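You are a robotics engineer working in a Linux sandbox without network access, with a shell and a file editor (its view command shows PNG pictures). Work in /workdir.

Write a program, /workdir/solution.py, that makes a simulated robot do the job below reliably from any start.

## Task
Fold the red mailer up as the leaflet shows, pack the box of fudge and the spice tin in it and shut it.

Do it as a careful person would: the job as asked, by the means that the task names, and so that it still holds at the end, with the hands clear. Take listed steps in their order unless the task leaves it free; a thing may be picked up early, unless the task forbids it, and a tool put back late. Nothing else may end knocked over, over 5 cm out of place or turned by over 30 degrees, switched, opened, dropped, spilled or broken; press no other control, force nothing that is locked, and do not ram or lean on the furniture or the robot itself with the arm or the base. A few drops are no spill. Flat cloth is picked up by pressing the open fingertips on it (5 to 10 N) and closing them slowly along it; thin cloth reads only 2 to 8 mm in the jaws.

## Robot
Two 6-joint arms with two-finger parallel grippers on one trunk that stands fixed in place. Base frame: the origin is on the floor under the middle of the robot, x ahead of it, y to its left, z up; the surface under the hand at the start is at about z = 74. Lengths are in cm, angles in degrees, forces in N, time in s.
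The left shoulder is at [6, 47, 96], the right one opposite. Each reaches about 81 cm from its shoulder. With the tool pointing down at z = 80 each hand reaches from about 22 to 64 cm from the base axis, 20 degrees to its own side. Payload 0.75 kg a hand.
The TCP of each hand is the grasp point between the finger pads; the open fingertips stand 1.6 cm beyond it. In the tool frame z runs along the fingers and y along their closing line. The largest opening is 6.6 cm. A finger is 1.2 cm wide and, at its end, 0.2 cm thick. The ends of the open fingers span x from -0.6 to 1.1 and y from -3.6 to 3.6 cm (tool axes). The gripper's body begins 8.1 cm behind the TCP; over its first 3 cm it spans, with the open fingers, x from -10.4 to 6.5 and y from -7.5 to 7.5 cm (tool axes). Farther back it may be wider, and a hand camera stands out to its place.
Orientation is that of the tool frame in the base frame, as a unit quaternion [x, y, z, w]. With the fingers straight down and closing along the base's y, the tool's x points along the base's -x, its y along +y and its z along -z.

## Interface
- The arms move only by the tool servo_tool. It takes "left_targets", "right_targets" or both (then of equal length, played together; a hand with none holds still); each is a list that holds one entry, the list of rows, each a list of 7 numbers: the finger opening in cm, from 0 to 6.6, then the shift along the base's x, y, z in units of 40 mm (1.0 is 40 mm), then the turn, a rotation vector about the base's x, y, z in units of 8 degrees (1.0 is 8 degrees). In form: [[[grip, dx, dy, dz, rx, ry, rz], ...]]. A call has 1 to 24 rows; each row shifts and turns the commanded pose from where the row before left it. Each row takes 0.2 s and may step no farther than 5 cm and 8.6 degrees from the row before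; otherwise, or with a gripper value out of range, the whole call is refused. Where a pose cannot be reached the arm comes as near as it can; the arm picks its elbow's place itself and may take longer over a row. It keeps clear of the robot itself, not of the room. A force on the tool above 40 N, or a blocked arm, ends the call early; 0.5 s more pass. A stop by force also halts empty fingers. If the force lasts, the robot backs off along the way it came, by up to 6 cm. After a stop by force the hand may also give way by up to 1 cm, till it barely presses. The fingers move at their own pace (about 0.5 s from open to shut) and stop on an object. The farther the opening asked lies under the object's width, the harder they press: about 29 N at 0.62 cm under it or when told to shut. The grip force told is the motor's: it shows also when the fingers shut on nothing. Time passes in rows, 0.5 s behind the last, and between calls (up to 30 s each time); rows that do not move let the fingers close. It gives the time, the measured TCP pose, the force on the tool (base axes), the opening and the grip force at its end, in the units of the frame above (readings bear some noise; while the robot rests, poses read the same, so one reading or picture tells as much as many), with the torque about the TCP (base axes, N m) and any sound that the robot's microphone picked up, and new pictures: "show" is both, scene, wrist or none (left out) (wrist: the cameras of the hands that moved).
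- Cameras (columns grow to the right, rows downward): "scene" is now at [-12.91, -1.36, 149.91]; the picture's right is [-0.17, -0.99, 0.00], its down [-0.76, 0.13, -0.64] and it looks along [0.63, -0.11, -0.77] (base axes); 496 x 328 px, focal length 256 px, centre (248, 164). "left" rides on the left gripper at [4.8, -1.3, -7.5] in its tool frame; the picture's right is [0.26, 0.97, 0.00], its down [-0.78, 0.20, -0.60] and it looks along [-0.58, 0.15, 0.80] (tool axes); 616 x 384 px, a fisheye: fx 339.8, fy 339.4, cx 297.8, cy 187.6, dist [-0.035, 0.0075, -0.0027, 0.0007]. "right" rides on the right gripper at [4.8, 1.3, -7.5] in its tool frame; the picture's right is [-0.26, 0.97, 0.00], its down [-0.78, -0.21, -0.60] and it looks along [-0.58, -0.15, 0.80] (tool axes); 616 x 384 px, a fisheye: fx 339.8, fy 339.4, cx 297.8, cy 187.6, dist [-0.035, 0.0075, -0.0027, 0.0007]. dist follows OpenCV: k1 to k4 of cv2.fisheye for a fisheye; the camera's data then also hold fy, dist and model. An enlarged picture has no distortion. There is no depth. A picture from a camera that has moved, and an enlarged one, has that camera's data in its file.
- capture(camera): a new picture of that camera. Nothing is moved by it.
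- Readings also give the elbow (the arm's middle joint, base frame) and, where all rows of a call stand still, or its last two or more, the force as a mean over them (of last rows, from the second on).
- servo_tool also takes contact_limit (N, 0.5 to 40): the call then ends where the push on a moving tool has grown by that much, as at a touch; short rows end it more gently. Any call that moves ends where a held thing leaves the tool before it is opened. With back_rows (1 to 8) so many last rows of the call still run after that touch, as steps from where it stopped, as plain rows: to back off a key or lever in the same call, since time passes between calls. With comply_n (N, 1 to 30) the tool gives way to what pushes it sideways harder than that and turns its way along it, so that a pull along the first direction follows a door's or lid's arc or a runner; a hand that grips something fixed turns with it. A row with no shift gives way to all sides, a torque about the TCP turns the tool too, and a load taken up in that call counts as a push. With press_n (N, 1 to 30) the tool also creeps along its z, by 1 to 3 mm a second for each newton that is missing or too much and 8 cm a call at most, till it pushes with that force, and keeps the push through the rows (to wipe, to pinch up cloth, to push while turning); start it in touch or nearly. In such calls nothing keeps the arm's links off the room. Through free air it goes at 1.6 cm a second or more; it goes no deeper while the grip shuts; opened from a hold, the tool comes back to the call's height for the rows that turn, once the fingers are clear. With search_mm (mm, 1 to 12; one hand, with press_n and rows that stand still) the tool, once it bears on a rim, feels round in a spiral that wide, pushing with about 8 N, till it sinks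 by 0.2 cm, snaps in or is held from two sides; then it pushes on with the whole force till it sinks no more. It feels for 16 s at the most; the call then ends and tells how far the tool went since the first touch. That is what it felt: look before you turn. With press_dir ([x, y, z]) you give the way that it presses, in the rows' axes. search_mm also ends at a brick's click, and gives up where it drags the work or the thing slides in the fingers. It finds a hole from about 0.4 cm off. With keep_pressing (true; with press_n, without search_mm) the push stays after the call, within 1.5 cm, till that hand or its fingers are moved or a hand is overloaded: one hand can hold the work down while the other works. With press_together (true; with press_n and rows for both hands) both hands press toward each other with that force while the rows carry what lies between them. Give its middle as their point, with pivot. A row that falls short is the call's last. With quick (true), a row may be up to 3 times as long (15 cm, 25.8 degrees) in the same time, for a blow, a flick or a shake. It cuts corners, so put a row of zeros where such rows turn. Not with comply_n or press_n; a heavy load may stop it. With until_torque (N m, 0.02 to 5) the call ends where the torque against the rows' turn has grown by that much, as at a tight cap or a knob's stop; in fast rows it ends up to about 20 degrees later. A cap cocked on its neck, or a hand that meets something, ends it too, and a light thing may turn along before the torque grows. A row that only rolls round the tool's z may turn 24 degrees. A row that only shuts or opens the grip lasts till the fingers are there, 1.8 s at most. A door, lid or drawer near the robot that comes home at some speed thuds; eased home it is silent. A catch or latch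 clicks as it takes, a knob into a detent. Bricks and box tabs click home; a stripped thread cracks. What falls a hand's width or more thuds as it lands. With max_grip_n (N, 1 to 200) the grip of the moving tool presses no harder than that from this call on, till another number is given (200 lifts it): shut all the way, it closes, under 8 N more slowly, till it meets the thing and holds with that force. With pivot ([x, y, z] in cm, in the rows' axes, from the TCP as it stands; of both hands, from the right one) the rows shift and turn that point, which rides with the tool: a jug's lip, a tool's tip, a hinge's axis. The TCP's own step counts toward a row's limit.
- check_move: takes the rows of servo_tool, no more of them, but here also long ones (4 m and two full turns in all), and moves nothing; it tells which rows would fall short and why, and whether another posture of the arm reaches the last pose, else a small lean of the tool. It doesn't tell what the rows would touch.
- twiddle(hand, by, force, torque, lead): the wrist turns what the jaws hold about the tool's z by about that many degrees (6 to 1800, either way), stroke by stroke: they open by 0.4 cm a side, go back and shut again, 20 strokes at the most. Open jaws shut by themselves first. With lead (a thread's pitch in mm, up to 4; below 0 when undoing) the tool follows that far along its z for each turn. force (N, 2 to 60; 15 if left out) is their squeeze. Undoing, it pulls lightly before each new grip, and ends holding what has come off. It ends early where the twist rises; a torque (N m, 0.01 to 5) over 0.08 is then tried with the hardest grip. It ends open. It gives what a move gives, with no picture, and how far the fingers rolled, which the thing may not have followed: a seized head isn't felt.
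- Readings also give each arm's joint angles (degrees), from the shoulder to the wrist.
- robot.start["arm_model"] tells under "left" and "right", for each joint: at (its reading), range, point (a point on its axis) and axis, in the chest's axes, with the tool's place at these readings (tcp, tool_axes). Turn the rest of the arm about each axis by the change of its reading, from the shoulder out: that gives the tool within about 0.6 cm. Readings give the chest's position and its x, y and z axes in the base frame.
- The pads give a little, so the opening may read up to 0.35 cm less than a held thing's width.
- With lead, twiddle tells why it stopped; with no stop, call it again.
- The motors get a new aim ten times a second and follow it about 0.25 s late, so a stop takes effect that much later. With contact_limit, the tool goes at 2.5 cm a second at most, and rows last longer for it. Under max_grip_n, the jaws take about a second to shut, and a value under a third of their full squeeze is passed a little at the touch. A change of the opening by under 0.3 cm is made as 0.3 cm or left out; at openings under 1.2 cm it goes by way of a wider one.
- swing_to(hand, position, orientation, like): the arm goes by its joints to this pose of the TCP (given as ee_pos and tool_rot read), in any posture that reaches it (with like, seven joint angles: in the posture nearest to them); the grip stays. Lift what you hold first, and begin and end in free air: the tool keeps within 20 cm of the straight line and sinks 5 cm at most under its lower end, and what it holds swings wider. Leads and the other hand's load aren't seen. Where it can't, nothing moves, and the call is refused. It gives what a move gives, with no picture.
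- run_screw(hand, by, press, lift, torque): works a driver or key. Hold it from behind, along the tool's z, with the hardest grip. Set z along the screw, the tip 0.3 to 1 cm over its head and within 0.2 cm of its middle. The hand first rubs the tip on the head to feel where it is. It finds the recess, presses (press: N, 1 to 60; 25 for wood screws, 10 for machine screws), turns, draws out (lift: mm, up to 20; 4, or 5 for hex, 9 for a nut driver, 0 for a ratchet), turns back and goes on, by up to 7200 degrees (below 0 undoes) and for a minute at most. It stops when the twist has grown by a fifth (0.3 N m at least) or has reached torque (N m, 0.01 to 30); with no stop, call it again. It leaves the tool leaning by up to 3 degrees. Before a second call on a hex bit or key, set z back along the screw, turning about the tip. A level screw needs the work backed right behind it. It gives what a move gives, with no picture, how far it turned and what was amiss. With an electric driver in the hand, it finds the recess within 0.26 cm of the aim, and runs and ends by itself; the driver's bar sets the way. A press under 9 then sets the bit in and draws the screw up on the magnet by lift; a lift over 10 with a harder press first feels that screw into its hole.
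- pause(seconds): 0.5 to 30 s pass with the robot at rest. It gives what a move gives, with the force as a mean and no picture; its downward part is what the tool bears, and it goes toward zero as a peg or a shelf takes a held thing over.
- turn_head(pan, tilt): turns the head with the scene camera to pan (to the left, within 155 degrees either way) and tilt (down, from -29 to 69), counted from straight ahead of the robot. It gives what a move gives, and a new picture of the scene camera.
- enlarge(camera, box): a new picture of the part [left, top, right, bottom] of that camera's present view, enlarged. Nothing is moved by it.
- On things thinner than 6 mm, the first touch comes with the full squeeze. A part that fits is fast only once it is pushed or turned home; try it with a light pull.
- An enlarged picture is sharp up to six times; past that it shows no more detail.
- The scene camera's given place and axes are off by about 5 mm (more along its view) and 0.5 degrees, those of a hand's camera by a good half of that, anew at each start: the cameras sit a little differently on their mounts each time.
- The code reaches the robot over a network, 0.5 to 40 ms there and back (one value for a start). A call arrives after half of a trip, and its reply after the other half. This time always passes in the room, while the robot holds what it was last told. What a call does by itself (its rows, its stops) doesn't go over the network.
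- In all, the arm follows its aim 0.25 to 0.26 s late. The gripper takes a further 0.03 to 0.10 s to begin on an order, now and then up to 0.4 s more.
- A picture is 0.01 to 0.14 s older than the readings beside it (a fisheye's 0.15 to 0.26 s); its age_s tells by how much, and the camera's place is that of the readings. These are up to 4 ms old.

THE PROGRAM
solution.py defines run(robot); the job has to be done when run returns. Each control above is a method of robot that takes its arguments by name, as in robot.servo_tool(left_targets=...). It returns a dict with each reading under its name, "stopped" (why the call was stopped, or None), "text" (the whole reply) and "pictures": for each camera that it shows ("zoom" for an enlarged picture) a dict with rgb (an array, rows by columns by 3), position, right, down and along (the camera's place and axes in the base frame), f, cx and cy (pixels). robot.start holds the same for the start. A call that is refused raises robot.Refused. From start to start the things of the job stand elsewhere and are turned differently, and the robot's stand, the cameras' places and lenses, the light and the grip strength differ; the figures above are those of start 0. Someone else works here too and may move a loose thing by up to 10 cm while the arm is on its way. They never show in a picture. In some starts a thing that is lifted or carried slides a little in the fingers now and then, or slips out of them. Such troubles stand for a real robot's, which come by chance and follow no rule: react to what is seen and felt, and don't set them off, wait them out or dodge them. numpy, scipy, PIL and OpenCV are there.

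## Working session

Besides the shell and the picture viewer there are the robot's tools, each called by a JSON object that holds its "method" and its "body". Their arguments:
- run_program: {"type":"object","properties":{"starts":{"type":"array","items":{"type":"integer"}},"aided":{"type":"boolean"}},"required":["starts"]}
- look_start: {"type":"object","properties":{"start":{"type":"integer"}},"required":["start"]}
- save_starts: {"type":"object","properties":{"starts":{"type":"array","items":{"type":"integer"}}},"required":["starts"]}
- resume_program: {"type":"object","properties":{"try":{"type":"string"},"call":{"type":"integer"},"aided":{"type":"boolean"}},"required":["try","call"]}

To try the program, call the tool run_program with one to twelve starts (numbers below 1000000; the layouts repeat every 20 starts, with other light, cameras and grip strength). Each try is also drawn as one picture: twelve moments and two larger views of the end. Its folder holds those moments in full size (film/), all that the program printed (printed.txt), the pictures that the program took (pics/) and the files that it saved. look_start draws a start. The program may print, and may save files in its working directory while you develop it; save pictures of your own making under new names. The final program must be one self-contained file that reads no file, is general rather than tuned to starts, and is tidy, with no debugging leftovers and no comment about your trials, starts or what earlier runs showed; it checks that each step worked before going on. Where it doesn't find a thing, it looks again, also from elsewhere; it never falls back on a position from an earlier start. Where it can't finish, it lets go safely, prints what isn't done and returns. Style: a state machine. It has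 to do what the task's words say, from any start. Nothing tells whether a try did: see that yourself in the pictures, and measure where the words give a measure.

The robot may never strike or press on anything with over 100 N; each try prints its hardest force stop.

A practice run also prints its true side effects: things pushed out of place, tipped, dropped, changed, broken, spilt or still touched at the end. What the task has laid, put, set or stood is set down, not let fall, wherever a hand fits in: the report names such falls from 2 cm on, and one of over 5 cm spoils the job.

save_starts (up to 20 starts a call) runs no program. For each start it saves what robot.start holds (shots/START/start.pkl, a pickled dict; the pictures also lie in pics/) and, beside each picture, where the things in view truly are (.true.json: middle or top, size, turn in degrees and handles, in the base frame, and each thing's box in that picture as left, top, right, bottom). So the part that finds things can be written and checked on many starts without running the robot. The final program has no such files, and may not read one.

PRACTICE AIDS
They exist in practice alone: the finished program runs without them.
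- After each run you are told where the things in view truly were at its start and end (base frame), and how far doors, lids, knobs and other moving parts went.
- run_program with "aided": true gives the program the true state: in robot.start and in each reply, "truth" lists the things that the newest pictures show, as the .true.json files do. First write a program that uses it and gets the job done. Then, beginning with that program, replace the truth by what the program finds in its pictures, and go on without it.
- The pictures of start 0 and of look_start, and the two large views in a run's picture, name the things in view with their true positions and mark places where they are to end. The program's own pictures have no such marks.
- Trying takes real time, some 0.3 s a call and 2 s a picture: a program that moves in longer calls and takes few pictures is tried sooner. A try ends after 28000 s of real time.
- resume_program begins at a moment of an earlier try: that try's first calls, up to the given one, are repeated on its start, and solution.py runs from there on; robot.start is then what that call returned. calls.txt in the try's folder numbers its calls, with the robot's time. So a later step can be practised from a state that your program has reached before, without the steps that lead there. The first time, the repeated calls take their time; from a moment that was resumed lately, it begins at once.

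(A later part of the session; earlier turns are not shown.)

{"method": "run_program", "body": {"starts": [160,161,162,163,164,165,166,167,168,172,178,179], "aided": true}}

```text
start 160: the program ran to its end; ended at 1288 s after 757 calls; force stops 0; side effects: none; picture: runs/059_start160/film.png
truly, at the start (base frame, cm): red mailer middle [37.1, 13.8, 74.1], turned -60.0 degrees; box of fudge middle [46.4, -17.6, 74.9], turned 20.0 degrees; red mailer inside top [37.4, 14.0, 74.3], turned -60.0 degrees; spice tin middle [61.3, -19.2, 74.9], turned -130.0 degrees; red mailer front wall middle [29.6, 9.5, 74.1], turned to 0.0 degrees (shut 90.0, open 0.0); red mailer left front ear middle [24.3, 19.0, 74.1], turned to -0.0 degrees (shut 90.0, open 0.0); red mailer left outer wall middle [31.1, 24.3, 74.1], turned to -0.0 degrees (shut 90.0, open 0.0); red mailer right front ear middle [35.1, 0.1, 74.1], turned to -0.0 degrees (shut 90.0, open 0.0); red mailer back wall middle [44.6, 18.1, 74.1], turned to -0.0 degrees (shut 90.0, open 0.0); red mailer right outer wall middle [43.1, 3.3, 74.1], turned to -0.0 degrees (shut 90.0, open 0.0); red mailer left wall top middle [29.3, 27.4, 74.1], turned to 0.0 degrees (shut 90.0, open 0.0); red mailer left back ear middle [39.0, 27.4, 74.1], turned to 0.0 degrees (shut 90.0, open 0.0); red mailer right wall top middle [44.9, 0.1, 74.1], turned to 0.0 degrees (shut 90.0, open 0.0); red mailer right back ear middle [49.9, 8.5, 74.1], turned to 0.0 degrees (shut 90.0, open 0.0); red mailer left inner wall middle [27.5, 30.4, 74.1], turned to 0.0 degrees (shut 90.0, open 0.0); red mailer right inner wall middle [46.6, -2.9, 74.1], turned to 0.0 degrees (shut 90.0, open 0.0)
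truly, at the end (base frame, cm): red mailer middle [49.5, 1.4, 74.1], turned -108.0 degrees; box of fudge middle [50.7, 6.0, 75.2], turned -18.0 degrees; red mailer right wall top middle [46.8, -6.7, 80.7], turned to 81.9 degrees (shut 90.0, open 0.0); red mailer right lid wing middle [46.9, -5.3, 81.9], turned to 103.0 degrees (shut 90.0, open 0.0); red mailer right outer wall middle [46.7, -7.0, 77.4], turned to 89.6 degrees (shut 90.0, open 0.0); red mailer right inner wall middle [46.9, -6.3, 77.6], turned to 97.4 degrees (shut 90.0, open 0.0); red mailer right back ear middle [49.6, -7.6, 77.2], turned to 89.5 degrees (shut 90.0, open 0.0); red mailer tuck flap middle [44.1, 3.2, 85.3], turned to 67.8 degrees (shut 90.0, open 0.0); red mailer lid middle [50.4, 1.1, 83.7], turned to 52.8 degrees (shut 90.0, open 0.0); red mailer front wall middle [44.4, 3.1, 77.4], turned to 90.9 degrees (shut 90.0, open 0.0); red mailer left lid wing middle [51.5, 8.8, 81.8], turned to 91.6 degrees (shut 90.0, open 0.0); red mailer left wall top middle [52.1, 9.5, 80.7], turned to 84.8 degrees (shut 90.0, open 0.0); red mailer left outer wall middle [52.3, 9.8, 77.4], turned to 89.6 degrees (shut 90.0, open 0.0); red mailer left inner wall middle [52.0, 9.1, 77.5], turned to 94.6 degrees (shut 90.0, open 0.0); red mailer back wall middle [54.5, -0.3, 77.4], turned to 91.1 degrees (shut 90.0, open 0.0); red mailer left back ear middle [54.9, 8.6, 77.2], turned to 89.5 degrees (shut 90.0, open 0.0)
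truly, parts that move: red mailer front wall turns from 90 (shut) to 0 (open) degrees: 0 at the start, 0 to 146 on the way, 90.9 at the end; red mailer left front ear turns from 90 (shut) to 0 (open) degrees: -0 at the start, -26.4 to 172 on the way, 89.5 at the end; red mailer left outer wall turns from 90 (shut) to 0 (open) degrees: -0 at the start, -0.6 to 90.5 on the way, 89.6 at the end; red mailer right front ear turns from 90 (shut) to 0 (open) degrees: -0 at the start, -26.4 to 172 on the way, 89.5 at the end; red mailer back wall turns from 90 (shut) to 0 (open) degrees: -0 at the start, -0 to 91.2 on the way, 91.1 at the end; red mailer right outer wall turns from 90 (shut) to 0 (open) degrees: -0 at the start, -0 to 90.5 on the way, 89.6 at the end; red mailer left wall top turns from 90 (shut) to 0 (open) degrees: 0 at the start, -0.6 to 98 on the way, 84.8 at the end; red mailer left back ear turns from 90 (shut) to 0 (open) degrees: 0 at the start, 0 to 164.5 on the way, 89.5 at the end

start 161: the program ran to its end; ended at 1259 s after 751 calls; force stops 1, the hardest at 40 N; side effects: none; picture: runs/059_start161/film.png
truly, at the start (base frame, cm): red mailer middle [23.4, 22.7, 74.1], turned -88.0 degrees; box of fudge middle [49.4, -10.3, 74.9], turned 63.0 degrees; red mailer inside top [23.8, 22.7, 74.3], turned -88.0 degrees; spice tin middle [46.8, 4.1, 74.9], turned -146.0 degrees; red mailer left back ear middle [31.6, 33.8, 74.1], turned to 0.0 degrees (shut 90.0, open 0.0); red mailer left lid wing middle [40.2, 33.3, 74.1], turned to 0.0 degrees (shut 90.0, open 0.0); red mailer right inner wall middle [23.9, 3.5, 74.1], turned to 0.0 degrees (shut 90.0, open 0.0); red mailer left wall top middle [22.9, 38.4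, 74.1], turned to 0.0 degrees (shut 90.0, open 0.0); red mailer left outer wall middle [23.0, 34.8, 74.1], turned to -0.0 degrees (shut 90.0, open 0.0); red mailer left inner wall middle [22.8, 41.9, 74.1], turned to 0.0 degrees (shut 90.0, open 0.0); red mailer right wall top middle [23.8, 7.0, 74.1], turned to 0.0 degrees (shut 90.0, open 0.0); red mailer right back ear middle [32.2, 12.1, 74.1], turned to 0.0 degrees (shut 90.0, open 0.0); red mailer back wall middle [32.0, 22.9, 74.1], turned to -0.0 degrees (shut 90.0, open 0.0); red mailer right lid wing middle [40.8, 13.1, 74.1], turned to 0.0 degrees (shut 90.0, open 0.0); red mailer lid middle [40.5, 23.2, 74.1], turned to -0.0 degrees (shut 90.0, open 0.0); red mailer right outer wall middle [23.7, 10.6, 74.1], turned to -0.0 degrees (shut 90.0, open 0.0)
truly, at the end (base frame, cm): red mailer middle [36.1, 8.7, 74.1], turned -99.0 degrees; box of fudge middle [36.7, 12.5, 75.2], turned 171.0 degrees; red mailer inside top [36.4, 8.7, 74.3], turned -99.0 degrees; spice tin middle [36.0, 6.4, 75.2], turned 175.0 degrees; red mailer left wall top middle [37.3, 17.2, 80.7], turned to 82.6 degrees (shut 90.0, open 0.0); red mailer left front ear middle [34.3, 17.6, 77.3], turned to 89.5 degrees (shut 90.0, open 0.0); red mailer left outer wall middle [37.4, 17.5, 77.4], turned to 89.6 degrees (shut 90.0, open 0.0); red mailer left lid wing middle [37.3, 16.3, 78.0], turned to 91.6 degrees (shut 90.0, open 0.0); red mailer left inner wall middle [37.3, 16.8, 77.5], turned to 96.7 degrees (shut 90.0, open 0.0); red mailer left back ear middle [40.2, 16.7, 77.2], turned to 89.5 degrees (shut 90.0, open 0.0); red mailer right wall top middle [34.8, 0.3, 80.7], turned to 80.7 degrees (shut 90.0, open 0.0); red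 mailer lid middle [36.1, 8.7, 80.4], turned to 91.5 degrees (shut 90.0, open 0.0); red mailer front wall middle [30.7, 9.6, 77.4], turned to 89.3 degrees (shut 90.0, open 0.0); red mailer tuck flap middle [31.0, 9.5, 77.3], turned to 88.1 degrees (shut 90.0, open 0.0); red mailer right outer wall middle [34.7, 0.0, 77.4], turned to 89.6 degrees (shut 90.0, open 0.0); red mailer right inner wall middle [34.8, 0.7, 77.6], turned to 98.6 degrees (shut 90.0, open 0.0)
truly, parts that move: red mailer left back ear turns from 90 (shut) to 0 (open) degrees: 0 at the start, 0 to 167.4 on the way, 89.5 at the end; red mailer left lid wing turns from 90 (shut) to 0 (open) degrees: 0 at the start, -0.3 to 172 on the way, 91.6 at the end; red mailer right inner wall turns from 90 (shut) to 0 (open) degrees: 0 at the start, -0.3 to 107.3 on the way, 98.6 at the end; red mailer left wall top turns from 90 (shut) to 0 (open) degrees: 0 at the start, -0.6 to 97.5 on the way, 82.6 at the end; red mailer left outer wall turns from 90 (shut) to 0 (open) degrees: -0 at the start, -0 to 90.3 on the way, 89.6 at the end; red mailer left inner wall turns from 90 (shut) to 0 (open) degrees: 0 at the start, 0 to 109.1 on the way, 96.7 at the end; red mailer right wall top turns from 90 (shut) to 0 (open) degrees: 0 at the start, -1 to 99.2 on the way, 80.7 at the end; red mailer right back ear turns from 90 (shut) to 0 (open) degrees: 0 at the start, 0 to 164 on the way, 89.5 at the end

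start 162: the program ran to its end; ended at 1315 s after 770 calls; force stops 0; side effects: none; picture: runs/059_start162/film.png
truly, at the start (base frame, cm): red mailer middle [42.0, 14.8, 74.1], turned -66.0 degrees; box of fudge middle [36.7, -13.7, 74.9], turned 39.0 degrees; red mailer inside top [42.4, 14.9, 74.3], turned -66.0 degrees; spice tin middle [66.1, -13.9, 74.9], turned 101.0 degrees; red mailer left outer wall middle [37.1, 25.8, 74.1], turned to -0.0 degrees (shut 90.0, open 0.0); red mailer left wall top middle [35.6, 29.1, 74.1], turned to 0.0 degrees (shut 90.0, open 0.0); red mailer left back ear middle [45.3, 28.2, 74.1], turned to 0.0 degrees (shut 90.0, open 0.0); red mailer left front ear middle [29.8, 21.2, 74.1], turned to -0.0 degrees (shut 90.0, open 0.0); red mailer back wall middle [49.9, 18.4, 74.1], turned to -0.0 degrees (shut 90.0, open 0.0); red mailer front wall middle [34.2, 11.2, 74.1], turned to 0.0 degrees (shut 90.0, open 0.0); red mailer left inner wall middle [34.1, 32.3, 74.1], turned to 0.0 degrees (shut 90.0, open 0.0); red mailer right front ear middle [38.8, 1.4, 74.1], turned to -0.0 degrees (shut 90.0, open 0.0); red mailer left lid wing middle [53.5, 31.0, 74.1], turned to 0.0 degrees (shut 90.0, open 0.0); red mailer lid middle [57.7, 21.9, 74.1], turned to -0.0 degrees (shut 90.0, open 0.0); red mailer right outer wall middle [47.0, 3.8, 74.1], turned to -0.0 degrees (shut 90.0, open 0.0); red mailer right back ear middle [54.3, 8.4, 74.1], turned to 0.0 degrees (shut 90.0, open 0.0)
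truly, at the end (base frame, cm): red mailer middle [46.4, 0.6, 74.1], turned -108.0 degrees; box of fudge middle [47.4, 5.1, 75.2], turned -18.0 degrees; red mailer inside top [46.7, 0.5, 74.3], turned -108.0 degrees; spice tin middle [44.4, -1.0, 75.2], turned 46.0 degrees; red mailer right lid wing middle [44.2, -6.2, 82.5], turned to 103.4 degrees (shut 90.0, open 0.0); red mailer right wall top middle [43.8, -7.5, 80.7], turned to 80.8 degrees (shut 90.0, open 0.0); red mailer right front ear middle [41.0, -6.6, 77.2], turned to 89.5 degrees (shut 90.0, open 0.0); red mailer right outer wall middle [43.7, -7.8, 77.4], turned to 89.6 degrees (shut 90.0, open 0.0); red mailer right inner wall middle [43.9, -7.1, 77.6], turned to 98.5 degrees (shut 90.0, open 0.0); red mailer tuck flap middle [41.6, 2.1, 86.9], turned to 62.2 degrees (shut 90.0, open 0.0); red mailer right back ear middle [46.7, -8.4, 77.3], turned to 89.5 degrees (shut 90.0, open 0.0); red mailer lid middle [47.9, 0.1, 84.2], turned to 46.9 degrees (shut 90.0, open 0.0); red mailer front wall middle [41.2, 2.2, 77.4], turned to 90.6 degrees (shut 90.0, open 0.0); red mailer left lid wing middle [48.6, 7.9, 82.5], turned to 91.8 degrees (shut 90.0, open 0.0); red mailer left wall top middle [48.9, 8.7, 80.7], turned to 83.5 degrees (shut 90.0, open 0.0); red mailer left outer wall middle [49.0, 9.1, 77.4], turned to 89.6 degrees (shut 90.0, open 0.0)
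truly, parts that move: red mailer left outer wall turns from 90 (shut) to 0 (open) degrees: -0 at the start, -0 to 90.4 on the way, 89.6 at the end; red mailer left wall top turns from 90 (shut) to 0 (open) degrees: 0 at the start, -0.6 to 98.8 on the way, 83.5 at the end; red mailer left back ear turns from 90 (shut) to 0 (open) degrees: 0 at the start, 0 to 170.9 on the way, 89.5 at the end; red mailer left front ear turns from 90 (shut) to 0 (open) degrees: -0 at the start, -24.1 to 172 on the way, 89.5 at the end; red mailer back wall turns from 90 (shut) to 0 (open) degrees: -0 at the start, -0 to 91.2 on the way, 90 at the end; red mailer front wall turns from 90 (shut) to 0 (open) degrees: 0 at the start, 0 to 145.2 on the way, 90.6 at the end; red mailer left inner wall turns from 90 (shut) to 0 (open) degrees: 0 at the start, 0 to 100.4 on the way, 95.9 at the end; red mailer right front ear turns from 90 (shut) to 0 (open) degrees: -0 at the start, -24.1 to 172 on the way, 89.5 at the end

start 163: the program ran to its end; ended at 1503 s after 871 calls; force stops 1, the hardest at 50 N; side effects: none; picture: runs/059_start163/film.png
truly, at the start (base frame, cm): red mailer middle [40.9, 19.2, 74.1], turned -68.0 degrees; box of fudge middle [36.0, -2.6, 74.9], turned 10.0 degrees; red mailer inside top [41.2, 19.4, 74.3], turned -68.0 degrees; spice tin middle [60.9, -5.5, 74.9], turned -155.0 degrees; red mailer left front ear middle [28.9, 26.1, 74.1], turned to -0.0 degrees (shut 90.0, open 0.0); red mailer left outer wall middle [36.3, 30.4, 74.1], turned to -0.0 degrees (shut 90.0, open 0.0); red mailer front wall middle [32.9, 16.0, 74.1], turned to 0.0 degrees (shut 90.0, open 0.0); red mailer left wall top middle [34.9, 33.8,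 74.1], turned to 0.0 degrees (shut 90.0, open 0.0); red mailer left inner wall middle [33.6, 37.0, 74.1], turned to 0.0 degrees (shut 90.0, open 0.0); red mailer left back ear middle [44.6, 32.5, 74.1], turned to 0.0 degrees (shut 90.0, open 0.0); red mailer back wall middle [48.9, 22.5, 74.1], turned to -0.0 degrees (shut 90.0, open 0.0); red mailer right front ear middle [37.1, 5.9, 74.1], turned to -0.0 degrees (shut 90.0, open 0.0); red mailer right outer wall middle [45.4, 8.0, 74.1], turned to -0.0 degrees (shut 90.0, open 0.0); red mailer left lid wing middle [52.9, 35.1, 74.1], turned to 0.0 degrees (shut 90.0, open 0.0); red mailer right back ear middle [52.9, 12.4, 74.1], turned to 0.0 degrees (shut 90.0, open 0.0); red mailer lid middle [56.7, 25.7, 74.1], turned to -0.0 degrees (shut 90.0, open 0.0)
truly, at the end (base frame, cm): red mailer middle [38.2, 12.9, 74.1], turned -102.0 degrees; box of fudge middle [38.9, 16.7, 75.2], turned -12.0 degrees; red mailer inside top [38.6, 12.8, 74.3], turned -102.0 degrees; spice tin middle [36.2, 10.8, 75.2], turned 173.0 degrees; red mailer left wall top middle [40.0, 21.2, 80.6], turned to 93.7 degrees (shut 90.0, open 0.0); red mailer left lid wing middle [39.7, 19.4, 79.2], turned to 114.3 degrees (shut 90.0, open 0.0); red mailer left outer wall middle [40.1, 21.5, 77.4], turned to 89.6 degrees (shut 90.0, open 0.0); red mailer left inner wall middle [39.9, 20.8, 77.4], turned to 85.7 degrees (shut 90.0, open 0.0); red mailer tuck flap middle [33.4, 13.9, 79.2], turned to 95.3 degrees (shut 90.0, open 0.0); red mailer lid middle [38.6, 12.8, 81.4], turned to 83.2 degrees (shut 90.0, open 0.0); red mailer left back ear middle [43.0, 20.6, 77.3], turned to 89.5 degrees (shut 90.0, open 0.0); red mailer front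 wall middle [33.0, 14.0, 77.4], turned to 90.1 degrees (shut 90.0, open 0.0); red mailer back wall middle [43.6, 11.8, 77.4], turned to 88.9 degrees (shut 90.0, open 0.0); red mailer right lid wing middle [36.8, 5.9, 79.1], turned to 103.2 degrees (shut 90.0, open 0.0); red mailer right wall top middle [36.5, 4.5, 80.7], turned to 83.8 degrees (shut 90.0, open 0.0); red mailer right inner wall middle [36.6, 4.9, 77.5], turned to 95.6 degrees (shut 90.0, open 0.0)
truly, parts that move: red mailer left front ear turns from 90 (shut) to 0 (open) degrees: -0 at the start, -26.3 to 172 on the way, 89.5 at the end; red mailer left outer wall turns from 90 (shut) to 0 (open) degrees: -0 at the start, -0 to 90.5 on the way, 89.6 at the end; red mailer front wall turns from 90 (shut) to 0 (open) degrees: 0 at the start, 0 to 146 on the way, 90.1 at the end; red mailer left wall top turns from 90 (shut) to 0 (open) degrees: 0 at the start, -0.6 to 96.1 on the way, 93.7 at the end; red mailer left inner wall turns from 90 (shut) to 0 (open) degrees: 0 at the start, 0 to 109.7 on the way, 85.7 at the end; red mailer left back ear turns from 90 (shut) to 0 (open) degrees: 0 at the start, 0 to 167.9 on the way, 89.5 at the end; red mailer back wall turns from 90 (shut) to 0 (open) degrees: -0 at the start, -0.1 to 91.2 on the way, 88.9 at the end; red mailer right front ear turns from 90 (shut) to 0 (open) degrees: -0 at the start, -26.3 to 172 on the way, 89.5 at the end

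start 164: the program ran to its end; ended at 1220 s after 746 calls; force stops 0; side effects: none; picture: runs/059_start164/film.png
truly, at the start (base frame, cm): red mailer middle [24.3, 5.7, 74.1], turned -100.0 degrees; box of fudge middle [46.7, -13.1, 74.9], turned 52.0 degrees; red mailer inside top [24.6, 5.6, 74.3], turned -100.0 degrees; spice tin middle [35.0, -18.5, 74.9], turned -111.0 degrees; red mailer right lid wing middle [39.4, -7.3, 74.1], turned to 0.0 degrees (shut 90.0, open 0.0); red mailer right back ear middle [30.7, -6.5, 74.1], turned to 0.0 degrees (shut 90.0, open 0.0); red mailer right inner wall middle [20.9, -13.2, 74.1], turned to 0.0 degrees (shut 90.0, open 0.0); red mailer right wall top middle [21.5, -9.8, 74.1], turned to 0.0 degrees (shut 90.0, open 0.0); red mailer right outer wall middle [22.1, -6.2, 74.1], turned to -0.0 degrees (shut 90.0, open 0.0); red mailer lid middle [41.1, 2.6, 74.1], turned to -0.0 degrees (shut 90.0, open 0.0); red mailer back wall middle [32.8, 4.1, 74.1], turned to -0.0 degrees (shut 90.0, open 0.0); red mailer left back ear middle [34.5, 14.9, 74.1], turned to 0.0 degrees (shut 90.0, open 0.0); red mailer left outer wall middle [26.4, 17.6, 74.1], turned to -0.0 degrees (shut 90.0, open 0.0); red mailer tuck flap middle [49.1, 1.2, 74.1], turned to -0.0 degrees (shut 90.0, open 0.0); red mailer front wall middle [15.8, 7.2, 74.1], turned to -0.0 degrees (shut 90.0, open 0.0); red mailer left wall top middle [27.0, 21.1, 74.1], turned to 0.0 degrees (shut 90.0, open 0.0)
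truly, at the end (base frame, cm): red mailer middle [35.0, 8.6, 74.1], turned -101.0 degrees; box of fudge middle [35.9, 12.4, 75.2], turned -12.0 degrees; red mailer left wall top middle [36.6, 17.0, 80.7], turned to 81.2 degrees (shut 90.0, open 0.0); red mailer left outer wall middle [36.6, 17.3, 77.4], turned to 89.6 degrees (shut 90.0, open 0.0); red mailer left lid wing middle [36.6, 16.1, 78.0], turned to 91.0 degrees (shut 90.0, open 0.0); red mailer left inner wall middle [36.5, 16.6, 77.6], turned to 98.1 degrees (shut 90.0, open 0.0); red mailer left back ear middle [39.5, 16.5, 77.2], turned to 89.5 degrees (shut 90.0, open 0.0); red mailer right wall top middle [33.4, 0.3, 80.7], turned to 80.4 degrees (shut 90.0, open 0.0); red mailer lid middle [35.0, 8.6, 80.4], turned to 91.5 degrees (shut 90.0, open 0.0); red mailer front wall middle [29.6, 9.7, 77.4], turned to 89.3 degrees (shut 90.0, open 0.0); red mailer tuck flap middle [29.9, 9.6, 77.3], turned to 88.1 degrees (shut 90.0, open 0.0); red mailer right outer wall middle [33.3, -0.1, 77.4], turned to 89.6 degrees (shut 90.0, open 0.0); red mailer right back ear middle [36.3, -0.3, 77.2], turned to 89.5 degrees (shut 90.0, open 0.0); red mailer right inner wall middle [33.5, 0.6, 77.6], turned to 98.8 degrees (shut 90.0, open 0.0); red mailer right front ear middle [30.4, 0.8, 77.3], turned to 89.5 degrees (shut 90.0, open 0.0); red mailer right lid wing middle [33.8, 1.6, 78.1], turned to 103.3 degrees (shut 90.0, open 0.0)
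truly, parts that move: red mailer right lid wing turns from 90 (shut) to 0 (open) degrees: 0 at the start, 0 to 172 on the way, 103.3 at the end; red mailer right back ear turns from 90 (shut) to 0 (open) degrees: 0 at the start, 0 to 163.6 on the way, 89.5 at the end; red mailer right inner wall turns from 90 (shut) to 0 (open) degrees: 0 at the start, 0 to 107.2 on the way, 98.8 at the end; red mailer right wall top turns from 90 (shut) to 0 (open) degrees: 0 at the start, -1.5 to 99.5 on the way, 80.4 at the end; red mailer right outer wall turns from 90 (shut) to 0 (open) degrees: -0 at the start, -0 to 90.4 on the way, 89.6 at the end; red mailer lid turns from 90 (shut) to 0 (open) degrees: -0 at the start, -1.5 to 91.5 on the way, 91.5 at the end; red mailer back wall turns from 90 (shut) to 0 (open) degrees: -0 at the start, -0 to 91.2 on the way, 91 at the end; red mailer left back ear turns from 90 (shut) to 0 (open) degrees: 0 at the start, 0 to 167 on the way, 89.5 at the end

start 165: the program ran to its end; ended at 1537 s after 887 calls; force stops 4, the hardest at 52 N; side effects: none; picture: runs/059_start165/film.png
truly, at the start (base frame, cm): red mailer middle [30.0, 9.6, 74.1], turned -55.0 degrees; box of fudge middle [42.2, -18.6, 74.9], turned -20.0 degrees; red mailer inside top [30.3, 9.9, 74.3], turned -55.0 degrees; spice tin middle [54.0, -5.1, 74.9], turned -6.0 degrees; red mailer back wall middle [37.1, 14.7, 74.1], turned to -0.0 degrees (shut 90.0, open 0.0); red mailer right front ear middle [29.3, -4.2, 74.1], turned to -0.0 degrees (shut 90.0, open 0.0); red mailer left back ear middle [30.6, 23.4, 74.1], turned to 0.0 degrees (shut 90.0, open 0.0); red mailer right inner wall middle [41.1, -6.0, 74.1], turned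 to 0.0 degrees (shut 90.0, open 0.0); red mailer right wall top middle [39.1, -3.2, 74.1], turned to 0.0 degrees (shut 90.0, open 0.0); red mailer left outer wall middle [23.0, 19.5, 74.1], turned to -0.0 degrees (shut 90.0, open 0.0); red mailer lid middle [44.0, 19.6, 74.1], turned to -0.0 degrees (shut 90.0, open 0.0); red mailer right outer wall middle [37.0, -0.2, 74.1], turned to -0.0 degrees (shut 90.0, open 0.0); red mailer right back ear middle [43.2, 5.7, 74.1], turned to 0.0 degrees (shut 90.0, open 0.0); red mailer front wall middle [23.0, 4.7, 74.1], turned to 0.0 degrees (shut 90.0, open 0.0); red mailer left wall top middle [20.9, 22.4, 74.1], turned to 0.0 degrees (shut 90.0, open 0.0); red mailer left lid wing middle [38.1, 27.8, 74.1], turned to 0.0 degrees (shut 90.0, open 0.0)
truly, at the end (base frame, cm): red mailer middle [41.2, 5.1, 74.1], turned -105.0 degrees; box of fudge middle [42.3, 10.3, 75.2], turned -15.0 degrees; red mailer inside top [41.6, 5.0, 74.3], turned -105.0 degrees; spice tin middle [39.8, 5.3, 75.2], turned -52.0 degrees; red mailer right lid wing middle [42.8, -2.7, 86.1], turned to 102.9 degrees (shut 90.0, open 0.0); red mailer right wall top middle [39.1, -3.2, 80.7], turned to 85.9 degrees (shut 90.0, open 0.0); red mailer left wall top middle [43.4, 13.3, 80.6], turned to 93.4 degrees (shut 90.0, open 0.0); red mailer left lid wing middle [46.5, 11.6, 86.1], turned to 90.5 degrees (shut 90.0, open 0.0); red mailer right outer wall middle [39.0, -3.5, 77.4], turned to 89.6 degrees (shut 90.0, open 0.0); red mailer right inner wall middle [39.2, -2.8, 77.5], turned to 93.5 degrees (shut 90.0, open 0.0); red mailer right back ear middle [42.0, -3.9, 77.3], turned to 89.5 degrees (shut 90.0, open 0.0); red mailer left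 outer wall middle [43.5, 13.6, 77.4], turned to 89.6 degrees (shut 90.0, open 0.0); red mailer left inner wall middle [43.3, 12.9, 77.4], turned to 86.0 degrees (shut 90.0, open 0.0); red mailer tuck flap middle [44.7, 4.2, 92.4], turned to 66.7 degrees (shut 90.0, open 0.0); red mailer front wall middle [36.0, 6.4, 77.4], turned to 90.4 degrees (shut 90.0, open 0.0); red mailer lid middle [46.8, 3.6, 85.9], turned to -3.8 degrees (shut 90.0, open 0.0)
truly, parts that move: red mailer back wall turns from 90 (shut) to 0 (open) degrees: -0 at the start, -0 to 91.2 on the way, 89.7 at the end; red mailer right front ear turns from 90 (shut) to 0 (open) degrees: -0 at the start, -27.9 to 172 on the way, 89.5 at the end; red mailer left back ear turns from 90 (shut) to 0 (open) degrees: 0 at the start, 0 to 168.9 on the way, 89.5 at the end; red mailer right inner wall turns from 90 (shut) to 0 (open) degrees: 0 at the start, 0 to 99.5 on the way, 93.5 at the end; red mailer right wall top turns from 90 (shut) to 0 (open) degrees: 0 at the start, -0.2 to 99.4 on the way, 85.9 at the end; red mailer left outer wall turns from 90 (shut) to 0 (open) degrees: -0 at the start, -0 to 90.4 on the way, 89.6 at the end; red mailer lid turns from 90 (shut) to 0 (open) degrees: -0 at the start, -27.7 to 85.3 on the way, -3.8 at the end; red mailer right outer wall turns from 90 (shut) to 0 (open) degrees: -0 at the start, -0 to 90.5 on the way, 89.6 at the end

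start 166: the program ran to its end; ended at 1508 s after 905 calls; force stops 2, the hardest at 40 N; side effects: none; picture: runs/059_start166/film.png
truly, at the start (base frame, cm): red mailer middle [23.8, 14.0, 74.1], turned -87.0 degrees; box of fudge middle [40.4, -4.8, 74.9], turned 109.0 degrees; red mailer inside top [24.2, 14.0, 74.3], turned -87.0 degrees; spice tin middle [52.3, -6.3, 74.9], turned -115.0 degrees; red mailer right inner wall middle [24.7, -5.2, 74.1], turned to 0.0 degrees (shut 90.0, open 0.0); red mailer right wall top middle [24.6, -1.7, 74.1], turned to 0.0 degrees (shut 90.0, open 0.0); red mailer right back ear middle [32.8, 3.5, 74.1], turned to 0.0 degrees (shut 90.0, open 0.0); red mailer right outer wall middle [24.4, 1.9, 74.1], turned to -0.0 degrees (shut 90.0, open 0.0); red mailer right lid wing middle [41.4, 4.7, 74.1], turned to 0.0 degrees (shut 90.0, open 0.0); red mailer right front ear middle [15.8, 2.7, 74.1], turned to -0.0 degrees (shut 90.0, open 0.0); red mailer back wall middle [32.4, 14.4, 74.1], turned to -0.0 degrees (shut 90.0, open 0.0); red mailer left back ear middle [31.8, 25.3, 74.1], turned to 0.0 degrees (shut 90.0, open 0.0); red mailer lid middle [40.9, 14.8, 74.1], turned to -0.0 degrees (shut 90.0, open 0.0); red mailer left lid wing middle [40.4, 24.9, 74.1], turned to 0.0 degrees (shut 90.0, open 0.0); red mailer left outer wall middle [23.2, 26.1, 74.1], turned to -0.0 degrees (shut 90.0, open 0.0); red mailer left wall top middle [23.0, 29.6, 74.1], turned to 0.0 degrees (shut 90.0, open 0.0)
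truly, at the end (base frame, cm): red mailer middle [50.4, -1.0, 74.1], turned -107.0 degrees; box of fudge middle [51.5, 3.7, 75.2], turned 163.0 degrees; spice tin middle [47.5, -2.7, 75.2], turned -120.0 degrees; red mailer right wall top middle [47.9, -9.2, 80.7], turned to 80.8 degrees (shut 90.0, open 0.0); red mailer right lid wing middle [48.0, -7.8, 81.8], turned to 103.2 degrees (shut 90.0, open 0.0); red mailer right front ear middle [45.1, -8.3, 77.2], turned to 89.5 degrees (shut 90.0, open 0.0); red mailer right outer wall middle [47.8, -9.5, 77.4], turned to 89.7 degrees (shut 90.0, open 0.0); red mailer right inner wall middle [48.0, -8.8, 77.6], turned to 98.5 degrees (shut 90.0, open 0.0); red mailer tuck flap middle [44.9, 0.6, 85.4], turned to 65.6 degrees (shut 90.0, open 0.0); red mailer right back ear middle [50.7, -10.0, 77.2], turned to 89.5 degrees (shut 90.0, open 0.0); red mailer lid middle [51.4, -1.3, 83.7], turned to 53.0 degrees (shut 90.0, open 0.0); red mailer front wall middle [45.3, 0.5, 77.4], turned to 90.8 degrees (shut 90.0, open 0.0); red mailer left lid wing middle [52.3, 6.4, 81.8], turned to 90.9 degrees (shut 90.0, open 0.0); red mailer left wall top middle [52.9, 7.1, 80.7], turned to 80.9 degrees (shut 90.0, open 0.0); red mailer back wall middle [55.5, -2.6, 77.4], turned to 91.0 degrees (shut 90.0, open 0.0); red mailer left outer wall middle [53.0, 7.4, 77.4], turned to 89.6 degrees (shut 90.0, open 0.0)
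truly, parts that move: red mailer right inner wall turns from 90 (shut) to 0 (open) degrees: 0 at the start, 0 to 103.6 on the way, 98.5 at the end; red mailer right wall top turns from 90 (shut) to 0 (open) degrees: 0 at the start, -1 to 99.5 on the way, 80.8 at the end; red mailer right back ear turns from 90 (shut) to 0 (open) degrees: 0 at the start, 0 to 164.8 on the way, 89.5 at the end; red mailer right outer wall turns from 90 (shut) to 0 (open) degrees: -0 at the start, -0 to 90.5 on the way, 89.7 at the end; red mailer right lid wing turns from 90 (shut) to 0 (open) degrees: 0 at the start, 0 to 172 on the way, 103.2 at the end; red mailer right front ear turns from 90 (shut) to 0 (open) degrees: -0 at the start, -24 to 172 on the way, 89.5 at the end; red mailer back wall turns from 90 (shut) to 0 (open) degrees: -0 at the start, -0 to 91.2 on the way, 91 at the end; red mailer left back ear turns from 90 (shut) to 0 (open) degrees: 0 at the start, 0 to 166.1 on the way, 89.5 at the end

start 167: the program ran to its end; ended at 1189 s after 702 calls; force stops 0; side effects: none; picture: runs/059_start167/film.png
truly, at the start (base frame, cm): red mailer middle [35.7, 18.1, 74.1], turned -80.0 degrees; box of fudge middle [60.3, -8.1, 74.9], turned -101.0 degrees; red mailer inside top [36.1, 18.2, 74.3], turned -80.0 degrees; spice tin middle [40.7, -13.2, 74.9], turned -173.0 degrees; red mailer left lid wing middle [50.9, 31.0, 74.1], turned to 0.0 degrees (shut 90.0, open 0.0); red mailer left back ear middle [42.2, 30.3, 74.1], turned to 0.0 degrees (shut 90.0, open 0.0); red mailer lid middle [52.6, 21.1, 74.1], turned to -0.0 degrees (shut 90.0, open 0.0); red mailer back wall middle [44.3, 19.6, 74.1], turned to -0.0 degrees (shut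 90.0, open 0.0); red mailer left outer wall middle [33.6, 30.0, 74.1], turned to -0.0 degrees (shut 90.0, open 0.0); red mailer left wall top middle [33.0, 33.6, 74.1], turned to 0.0 degrees (shut 90.0, open 0.0); red mailer left inner wall middle [32.4, 37.0, 74.1], turned to 0.0 degrees (shut 90.0, open 0.0); red mailer tuck flap middle [60.6, 22.5, 74.1], turned to -0.0 degrees (shut 90.0, open 0.0); red mailer left front ear middle [25.5, 27.4, 74.1], turned to -0.0 degrees (shut 90.0, open 0.0); red mailer right lid wing middle [54.4, 11.1, 74.1], turned to 0.0 degrees (shut 90.0, open 0.0); red mailer right back ear middle [46.0, 8.9, 74.1], turned to 0.0 degrees (shut 90.0, open 0.0); red mailer front wall middle [27.2, 16.6, 74.1], turned to 0.0 degrees (shut 90.0, open 0.0)
truly, at the end (base frame, cm): red mailer middle [33.5, 10.2, 74.1], turned -105.0 degrees; box of fudge middle [34.8, 13.8, 75.2], turned -15.0 degrees; red mailer left wall top middle [35.7, 18.4, 80.7], turned to 81.9 degrees (shut 90.0, open 0.0); red mailer left outer wall middle [35.8, 18.7, 77.4], turned to 89.6 degrees (shut 90.0, open 0.0); red mailer left lid wing middle [35.7, 17.5, 78.0], turned to 90.1 degrees (shut 90.0, open 0.0); red mailer left inner wall middle [35.6, 18.0, 77.5], turned to 97.4 degrees (shut 90.0, open 0.0); red mailer left back ear middle [38.6, 17.6, 77.2], turned to 89.5 degrees (shut 90.0, open 0.0); red mailer lid middle [33.5, 10.1, 80.4], turned to 91.5 degrees (shut 90.0, open 0.0); red mailer front wall middle [28.3, 11.6, 77.4], turned to 89.3 degrees (shut 90.0, open 0.0); red mailer tuck flap middle [28.5, 11.5, 77.3], turned to 88.1 degrees (shut 90.0, open 0.0); red mailer right wall top middle [31.3, 1.9, 80.7], turned to 81.1 degrees (shut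 90.0, open 0.0); red mailer right back ear middle [34.1, 1.2, 77.2], turned to 89.5 degrees (shut 90.0, open 0.0); red mailer right outer wall middle [31.2, 1.6, 77.4], turned to 89.6 degrees (shut 90.0, open 0.0); red mailer right inner wall middle [31.4, 2.3, 77.6], turned to 98.2 degrees (shut 90.0, open 0.0); red mailer right lid wing middle [31.8, 3.2, 78.1], turned to 103.3 degrees (shut 90.0, open 0.0); red mailer right front ear middle [28.3, 2.7, 77.3], turned to 89.5 degrees (shut 90.0, open 0.0)
truly, parts that move: red mailer left lid wing turns from 90 (shut) to 0 (open) degrees: 0 at the start, -0.1 to 172 on the way, 90.1 at the end; red mailer left back ear turns from 90 (shut) to 0 (open) degrees: 0 at the start, 0 to 166.8 on the way, 89.5 at the end; red mailer lid turns from 90 (shut) to 0 (open) degrees: -0 at the start, -3.1 to 91.5 on the way, 91.5 at the end; red mailer back wall turns from 90 (shut) to 0 (open) degrees: -0 at the start, -0 to 91.2 on the way, 91 at the end; red mailer left outer wall turns from 90 (shut) to 0 (open) degrees: -0 at the start, -0 to 90.4 on the way, 89.6 at the end; red mailer left wall top turns from 90 (shut) to 0 (open) degrees: 0 at the start, -0.5 to 99.1 on the way, 81.9 at the end; red mailer left inner wall turns from 90 (shut) to 0 (open) degrees: 0 at the start, 0 to 110.1 on the way, 97.4 at the end; red mailer tuck flap turns from 90 (shut) to 0 (open) degrees: -0 at the start, -0 to 111.2 on the way, 88.1 at the end

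start 168: the program ran to its end; ended at 1268 s after 740 calls; force stops 0; side effects: none; picture: runs/059_start168/film.png
truly, at the start (base frame, cm): red mailer middle [28.2, -2.3, 74.1], turned -119.0 degrees; box of fudge middle [24.6, -32.7, 74.9], turned 44.0 degrees; red mailer inside top [28.5, -2.5, 74.3], turned -119.0 degrees; spice tin middle [42.5, -28.7, 74.9], turned 133.0 degrees; red mailer back wall middle [35.8, -6.4, 74.1], turned to -0.0 degrees (shut 90.0, open 0.0); red mailer front wall middle [20.6, 1.9, 74.1], turned to 0.0 degrees (shut 90.0, open 0.0); red mailer left outer wall middle [34.0, 8.4, 74.1], turned to -0.0 degrees (shut 90.0, open 0.0); red mailer left back ear middle [40.9, 3.2, 74.1], turned to 0.0 degrees (shut 90.0, open 0.0); red mailer left front ear middle [25.9, 11.4, 74.1], turned to -0.0 degrees (shut 90.0, open 0.0); red mailer right outer wall middle [22.4, -12.9, 74.1], turned to -0.0 degrees (shut 90.0, open 0.0); red mailer left wall top middle [35.7, 11.5, 74.1], turned to 0.0 degrees (shut 90.0, open 0.0); red mailer right back ear middle [30.4, -15.9, 74.1], turned to 0.0 degrees (shut 90.0, open 0.0); red mailer right front ear middle [15.5, -7.7, 74.1], turned to -0.0 degrees (shut 90.0, open 0.0); red mailer lid middle [43.2, -10.5, 74.1], turned to -0.0 degrees (shut 90.0, open 0.0); red mailer right wall top middle [20.7, -16.0, 74.1], turned to 0.0 degrees (shut 90.0, open 0.0); red mailer left inner wall middle [37.4, 14.6, 74.1], turned to 0.0 degrees (shut 90.0, open 0.0)
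truly, at the end (base frame, cm): red mailer middle [54.5, 3.6, 74.1], turned -104.0 degrees; red mailer right wall top middle [52.5, -4.7, 80.7], turned to 80.8 degrees (shut 90.0, open 0.0); red mailer right lid wing middle [52.5, -3.3, 81.8], turned to 102.9 degrees (shut 90.0, open 0.0); red mailer right front ear middle [49.6, -4.0, 77.2], turned to 89.5 degrees (shut 90.0, open 0.0); red mailer right outer wall middle [52.4, -5.0, 77.4], turned to 89.7 degrees (shut 90.0, open 0.0); red mailer right inner wall middle [52.6, -4.3, 77.6], turned to 98.4 degrees (shut 90.0, open 0.0); red mailer tuck flap middle [49.0, 4.9, 85.3], turned to 67.1 degrees (shut 90.0, open 0.0); leaflet middle [60.0, -36.0, 87.3], turned -135.0 degrees; red mailer right back ear middle [55.3, -5.4, 77.2], turned to 89.5 degrees (shut 90.0, open 0.0); red mailer left front ear middle [53.7, 12.5, 77.2], turned to 89.5 degrees (shut 90.0, open 0.0); red mailer left lid wing middle [56.0, 11.1, 81.8], turned to 91.2 degrees (shut 90.0, open 0.0); red mailer left wall top middle [56.6, 11.8, 80.7], turned to 82.2 degrees (shut 90.0, open 0.0); red mailer lid middle [55.5, 3.3, 83.7], turned to 52.9 degrees (shut 90.0, open 0.0); red mailer front wall middle [49.3, 4.9, 77.4], turned to 90.9 degrees (shut 90.0, open 0.0); red mailer left outer wall middle [56.7, 12.1, 77.4], turned to 89.6 degrees (shut 90.0, open 0.0); red mailer left inner wall middle [56.5, 11.5, 77.5], turned to 97.1 degrees (shut 90.0, open 0.0)
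truly, parts that move: red mailer back wall turns from 90 (shut) to 0 (open) degrees: -0 at the start, -0.1 to 91.1 on the way, 90.2 at the end; red mailer front wall turns from 90 (shut) to 0 (open) degrees: 0 at the start, 0 to 144.1 on the way, 90.9 at the end; red mailer left outer wall turns from 90 (shut) to 0 (open) degrees: -0 at the start, -0.4 to 90.6 on the way, 89.6 at the end; red mailer left back ear turns from 90 (shut) to 0 (open) degrees: 0 at the start, 0 to 171.1 on the way, 89.5 at the end; red mailer left front ear turns from 90 (shut) to 0 (open) degrees: -0 at the start, -21.2 to 172 on the way, 89.5 at the end; red mailer right outer wall turns from 90 (shut) to 0 (open) degrees: -0 at the start, -1.2 to 90.4 on the way, 89.7 at the end; red mailer left wall top turns from 90 (shut) to 0 (open) degrees: 0 at the start, -0.1 to 98.6 on the way, 82.2 at the end; red mailer right back ear turns from 90 (shut) to 0 (open) degrees: 0 at the start, 0 to 167.6 on the way, 89.5 at the end

start 172: the program ran to its end; ended at 1393 s after 836 calls; force stops 0; side effects: none; picture: runs/059_start172/film.png
truly, at the start (base frame, cm): red mailer middle [41.3, 19.9, 74.1], turned -156.0 degrees; box of fudge middle [25.4, -4.3, 74.9], turned -11.0 degrees; red mailer inside top [41.5, 19.5, 74.3], turned -156.0 degrees; spice tin middle [43.0, -20.5, 74.9], turned -81.0 degrees; red mailer right lid wing middle [39.2, 0.1, 74.1], turned to 0.0 degrees (shut 90.0, open 0.0); red mailer right back ear middle [34.9, 7.6, 74.1], turned to 0.0 degrees (shut 90.0, open 0.0); red mailer front wall middle [37.8, 27.7, 74.1], turned to 0.0 degrees (shut 90.0, open 0.0); red mailer right front ear middle [27.9, 23.1, 74.1], turned to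 -0.0 degrees (shut 90.0, open 0.0); red mailer right inner wall middle [23.8, 11.9, 74.1], turned to 0.0 degrees (shut 90.0, open 0.0); red mailer right wall top middle [27.1, 13.4, 74.1], turned to 0.0 degrees (shut 90.0, open 0.0); red mailer left front ear middle [47.7, 32.1, 74.1], turned to -0.0 degrees (shut 90.0, open 0.0); red mailer right outer wall middle [30.3, 14.9, 74.1], turned to -0.0 degrees (shut 90.0, open 0.0); red mailer lid middle [48.4, 4.2, 74.1], turned to -0.0 degrees (shut 90.0, open 0.0); red mailer left outer wall middle [52.4, 24.8, 74.1], turned to -0.0 degrees (shut 90.0, open 0.0); red mailer tuck flap middle [51.8, -3.2, 74.1], turned to -0.0 degrees (shut 90.0, open 0.0); red mailer back wall middle [44.9, 12.0, 74.1], turned to -0.0 degrees (shut 90.0, open 0.0)
truly, at the end (base frame, cm): red mailer middle [44.5, -0.5, 74.1], turned -116.0 degrees; box of fudge middle [46.0, 3.3, 75.2], turned 154.0 degrees; red mailer inside top [44.9, -0.7, 74.3], turned -116.0 degrees; spice tin middle [43.0, -2.7, 75.2], turned -77.0 degrees; red mailer right lid wing middle [41.4, -6.9, 82.6], turned to 103.4 degrees (shut 90.0, open 0.0); red mailer right wall top middle [40.8, -8.2, 80.7], turned to 85.3 degrees (shut 90.0, open 0.0); red mailer right outer wall middle [40.7, -8.5, 77.4], turned to 89.6 degrees (shut 90.0, open 0.0); red mailer right front ear middle [38.2, -6.9, 77.2], turned to 89.5 degrees (shut 90.0, open 0.0); red mailer right inner wall middle [41.0, -7.8, 77.5], turned to 94.1 degrees (shut 90.0, open 0.0); red mailer right back ear middle [43.5, -9.4, 77.2], turned to 89.6 degrees (shut 90.0, open 0.0); red mailer tuck flap middle [40.0, 1.7, 86.9], turned to 61.6 degrees (shut 90.0, open 0.0); red mailer lid middle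 [45.9, -1.1, 84.3], turned to 46.2 degrees (shut 90.0, open 0.0); red mailer front wall middle [39.7, 1.8, 77.4], turned to 90.6 degrees (shut 90.0, open 0.0); red mailer back wall middle [49.4, -2.8, 77.4], turned to 90.4 degrees (shut 90.0, open 0.0); red mailer left lid wing middle [47.8, 6.5, 82.5], turned to 90.2 degrees (shut 90.0, open 0.0); red mailer left wall top middle [48.2, 7.2, 80.7], turned to 82.8 degrees (shut 90.0, open 0.0)
truly, parts that move: red mailer right lid wing turns from 90 (shut) to 0 (open) degrees: 0 at the start, 0 to 172 on the way, 103.4 at the end; red mailer right back ear turns from 90 (shut) to 0 (open) degrees: 0 at the start, 0 to 162.9 on the way, 89.6 at the end; red mailer front wall turns from 90 (shut) to 0 (open) degrees: 0 at the start, 0 to 142.9 on the way, 90.6 at the end; red mailer right front ear turns from 90 (shut) to 0 (open) degrees: -0 at the start, -17.5 to 172 on the way, 89.5 at the end; red mailer right inner wall turns from 90 (shut) to 0 (open) degrees: 0 at the start, 0 to 107.1 on the way, 94.1 at the end; red mailer right wall top turns from 90 (shut) to 0 (open) degrees: 0 at the start, -0.9 to 98.7 on the way, 85.3 at the end; red mailer left front ear turns from 90 (shut) to 0 (open) degrees: -0 at the start, -17.5 to 172 on the way, 89.5 at the end; red mailer right outer wall turns from 90 (shut) to 0 (open) degrees: -0 at the start, -0 to 90.4 on the way, 89.6 at the end

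start 178: the program ran to its end; ended at 1350 s after 792 calls; force stops 0; side effects: none; picture: runs/059_start178/film.png
truly, at the start (base frame, cm): red mailer middle [34.2, 13.6, 74.1], turned -103.0 degrees; box of fudge middle [38.4, -13.0, 74.9], turned -23.0 degrees; red mailer inside top [34.6, 13.6, 74.3], turned -103.0 degrees; spice tin middle [53.7, -12.4, 74.9], turned 63.0 degrees; red mailer right inner wall middle [29.8, -5.0, 74.1], turned to 0.0 degrees (shut 90.0, open 0.0); red mailer right wall top middle [30.6, -1.6, 74.1], turned to 0.0 degrees (shut 90.0, open 0.0); red mailer right outer wall middle [31.5, 1.9, 74.1], turned to -0.0 degrees (shut 90.0, open 0.0); red mailer right back ear middle [40.0, 1.1, 74.1], turned to 0.0 degrees (shut 90.0, open 0.0); red mailer left outer wall middle [37.0, 25.4, 74.1], turned to -0.0 degrees (shut 90.0, open 0.0); red mailer left wall top middle [37.9, 28.9, 74.1], turned to 0.0 degrees (shut 90.0, open 0.0); red mailer right lid wing middle [48.6, -0.1, 74.1], turned to 0.0 degrees (shut 90.0, open 0.0); red mailer left front ear middle [28.5, 26.2, 74.1], turned to -0.0 degrees (shut 90.0, open 0.0); red mailer right front ear middle [23.5, 5.0, 74.1], turned to -0.0 degrees (shut 90.0, open 0.0); red mailer left back ear middle [45.0, 22.3, 74.1], turned to 0.0 degrees (shut 90.0, open 0.0); red mailer left inner wall middle [38.7, 32.3, 74.1], turned to 0.0 degrees (shut 90.0, open 0.0); red mailer front wall middle [25.9, 15.6, 74.1], turned to -0.0 degrees (shut 90.0, open 0.0)
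truly, at the end (base frame, cm): red mailer middle [50.6, -2.6, 74.1], turned -111.0 degrees; box of fudge middle [51.7, 1.4, 75.2], turned 159.0 degrees; spice tin middle [47.6, -4.6, 75.2], turned 42.0 degrees; red mailer right wall top middle [47.6, -10.6, 80.7], turned to 80.9 degrees (shut 90.0, open 0.0); red mailer right lid wing middle [47.7, -9.2, 81.9], turned to 102.8 degrees (shut 90.0, open 0.0); red mailer right front ear middle [44.8, -9.5, 77.2], turned to 89.5 degrees (shut 90.0, open 0.0); red mailer right outer wall middle [47.4, -10.9, 77.4], turned to 89.7 degrees (shut 90.0, open 0.0); red mailer right inner wall middle [47.7, -10.2, 77.6], turned to 98.4 degrees (shut 90.0, open 0.0); red mailer tuck flap middle [45.3, -0.6, 85.4], turned to 66.5 degrees (shut 90.0, open 0.0); red mailer right back ear middle [50.3, -11.6, 77.2], turned to 89.6 degrees (shut 90.0, open 0.0); red mailer lid middle [51.6, -3.0, 83.8], turned to 52.4 degrees (shut 90.0, open 0.0); red mailer front wall middle [45.5, -0.7, 77.4], turned to 90.8 degrees (shut 90.0, open 0.0); red mailer back wall middle [55.6, -4.5, 77.4], turned to 91.0 degrees (shut 90.0, open 0.0); red mailer left lid wing middle [52.9, 4.7, 81.8], turned to 91.6 degrees (shut 90.0, open 0.0); red mailer left wall top middle [53.5, 5.4, 80.7], turned to 85.5 degrees (shut 90.0, open 0.0); red mailer left outer wall middle [53.7, 5.7, 77.4], turned to 89.6 degrees (shut 90.0, open 0.0)
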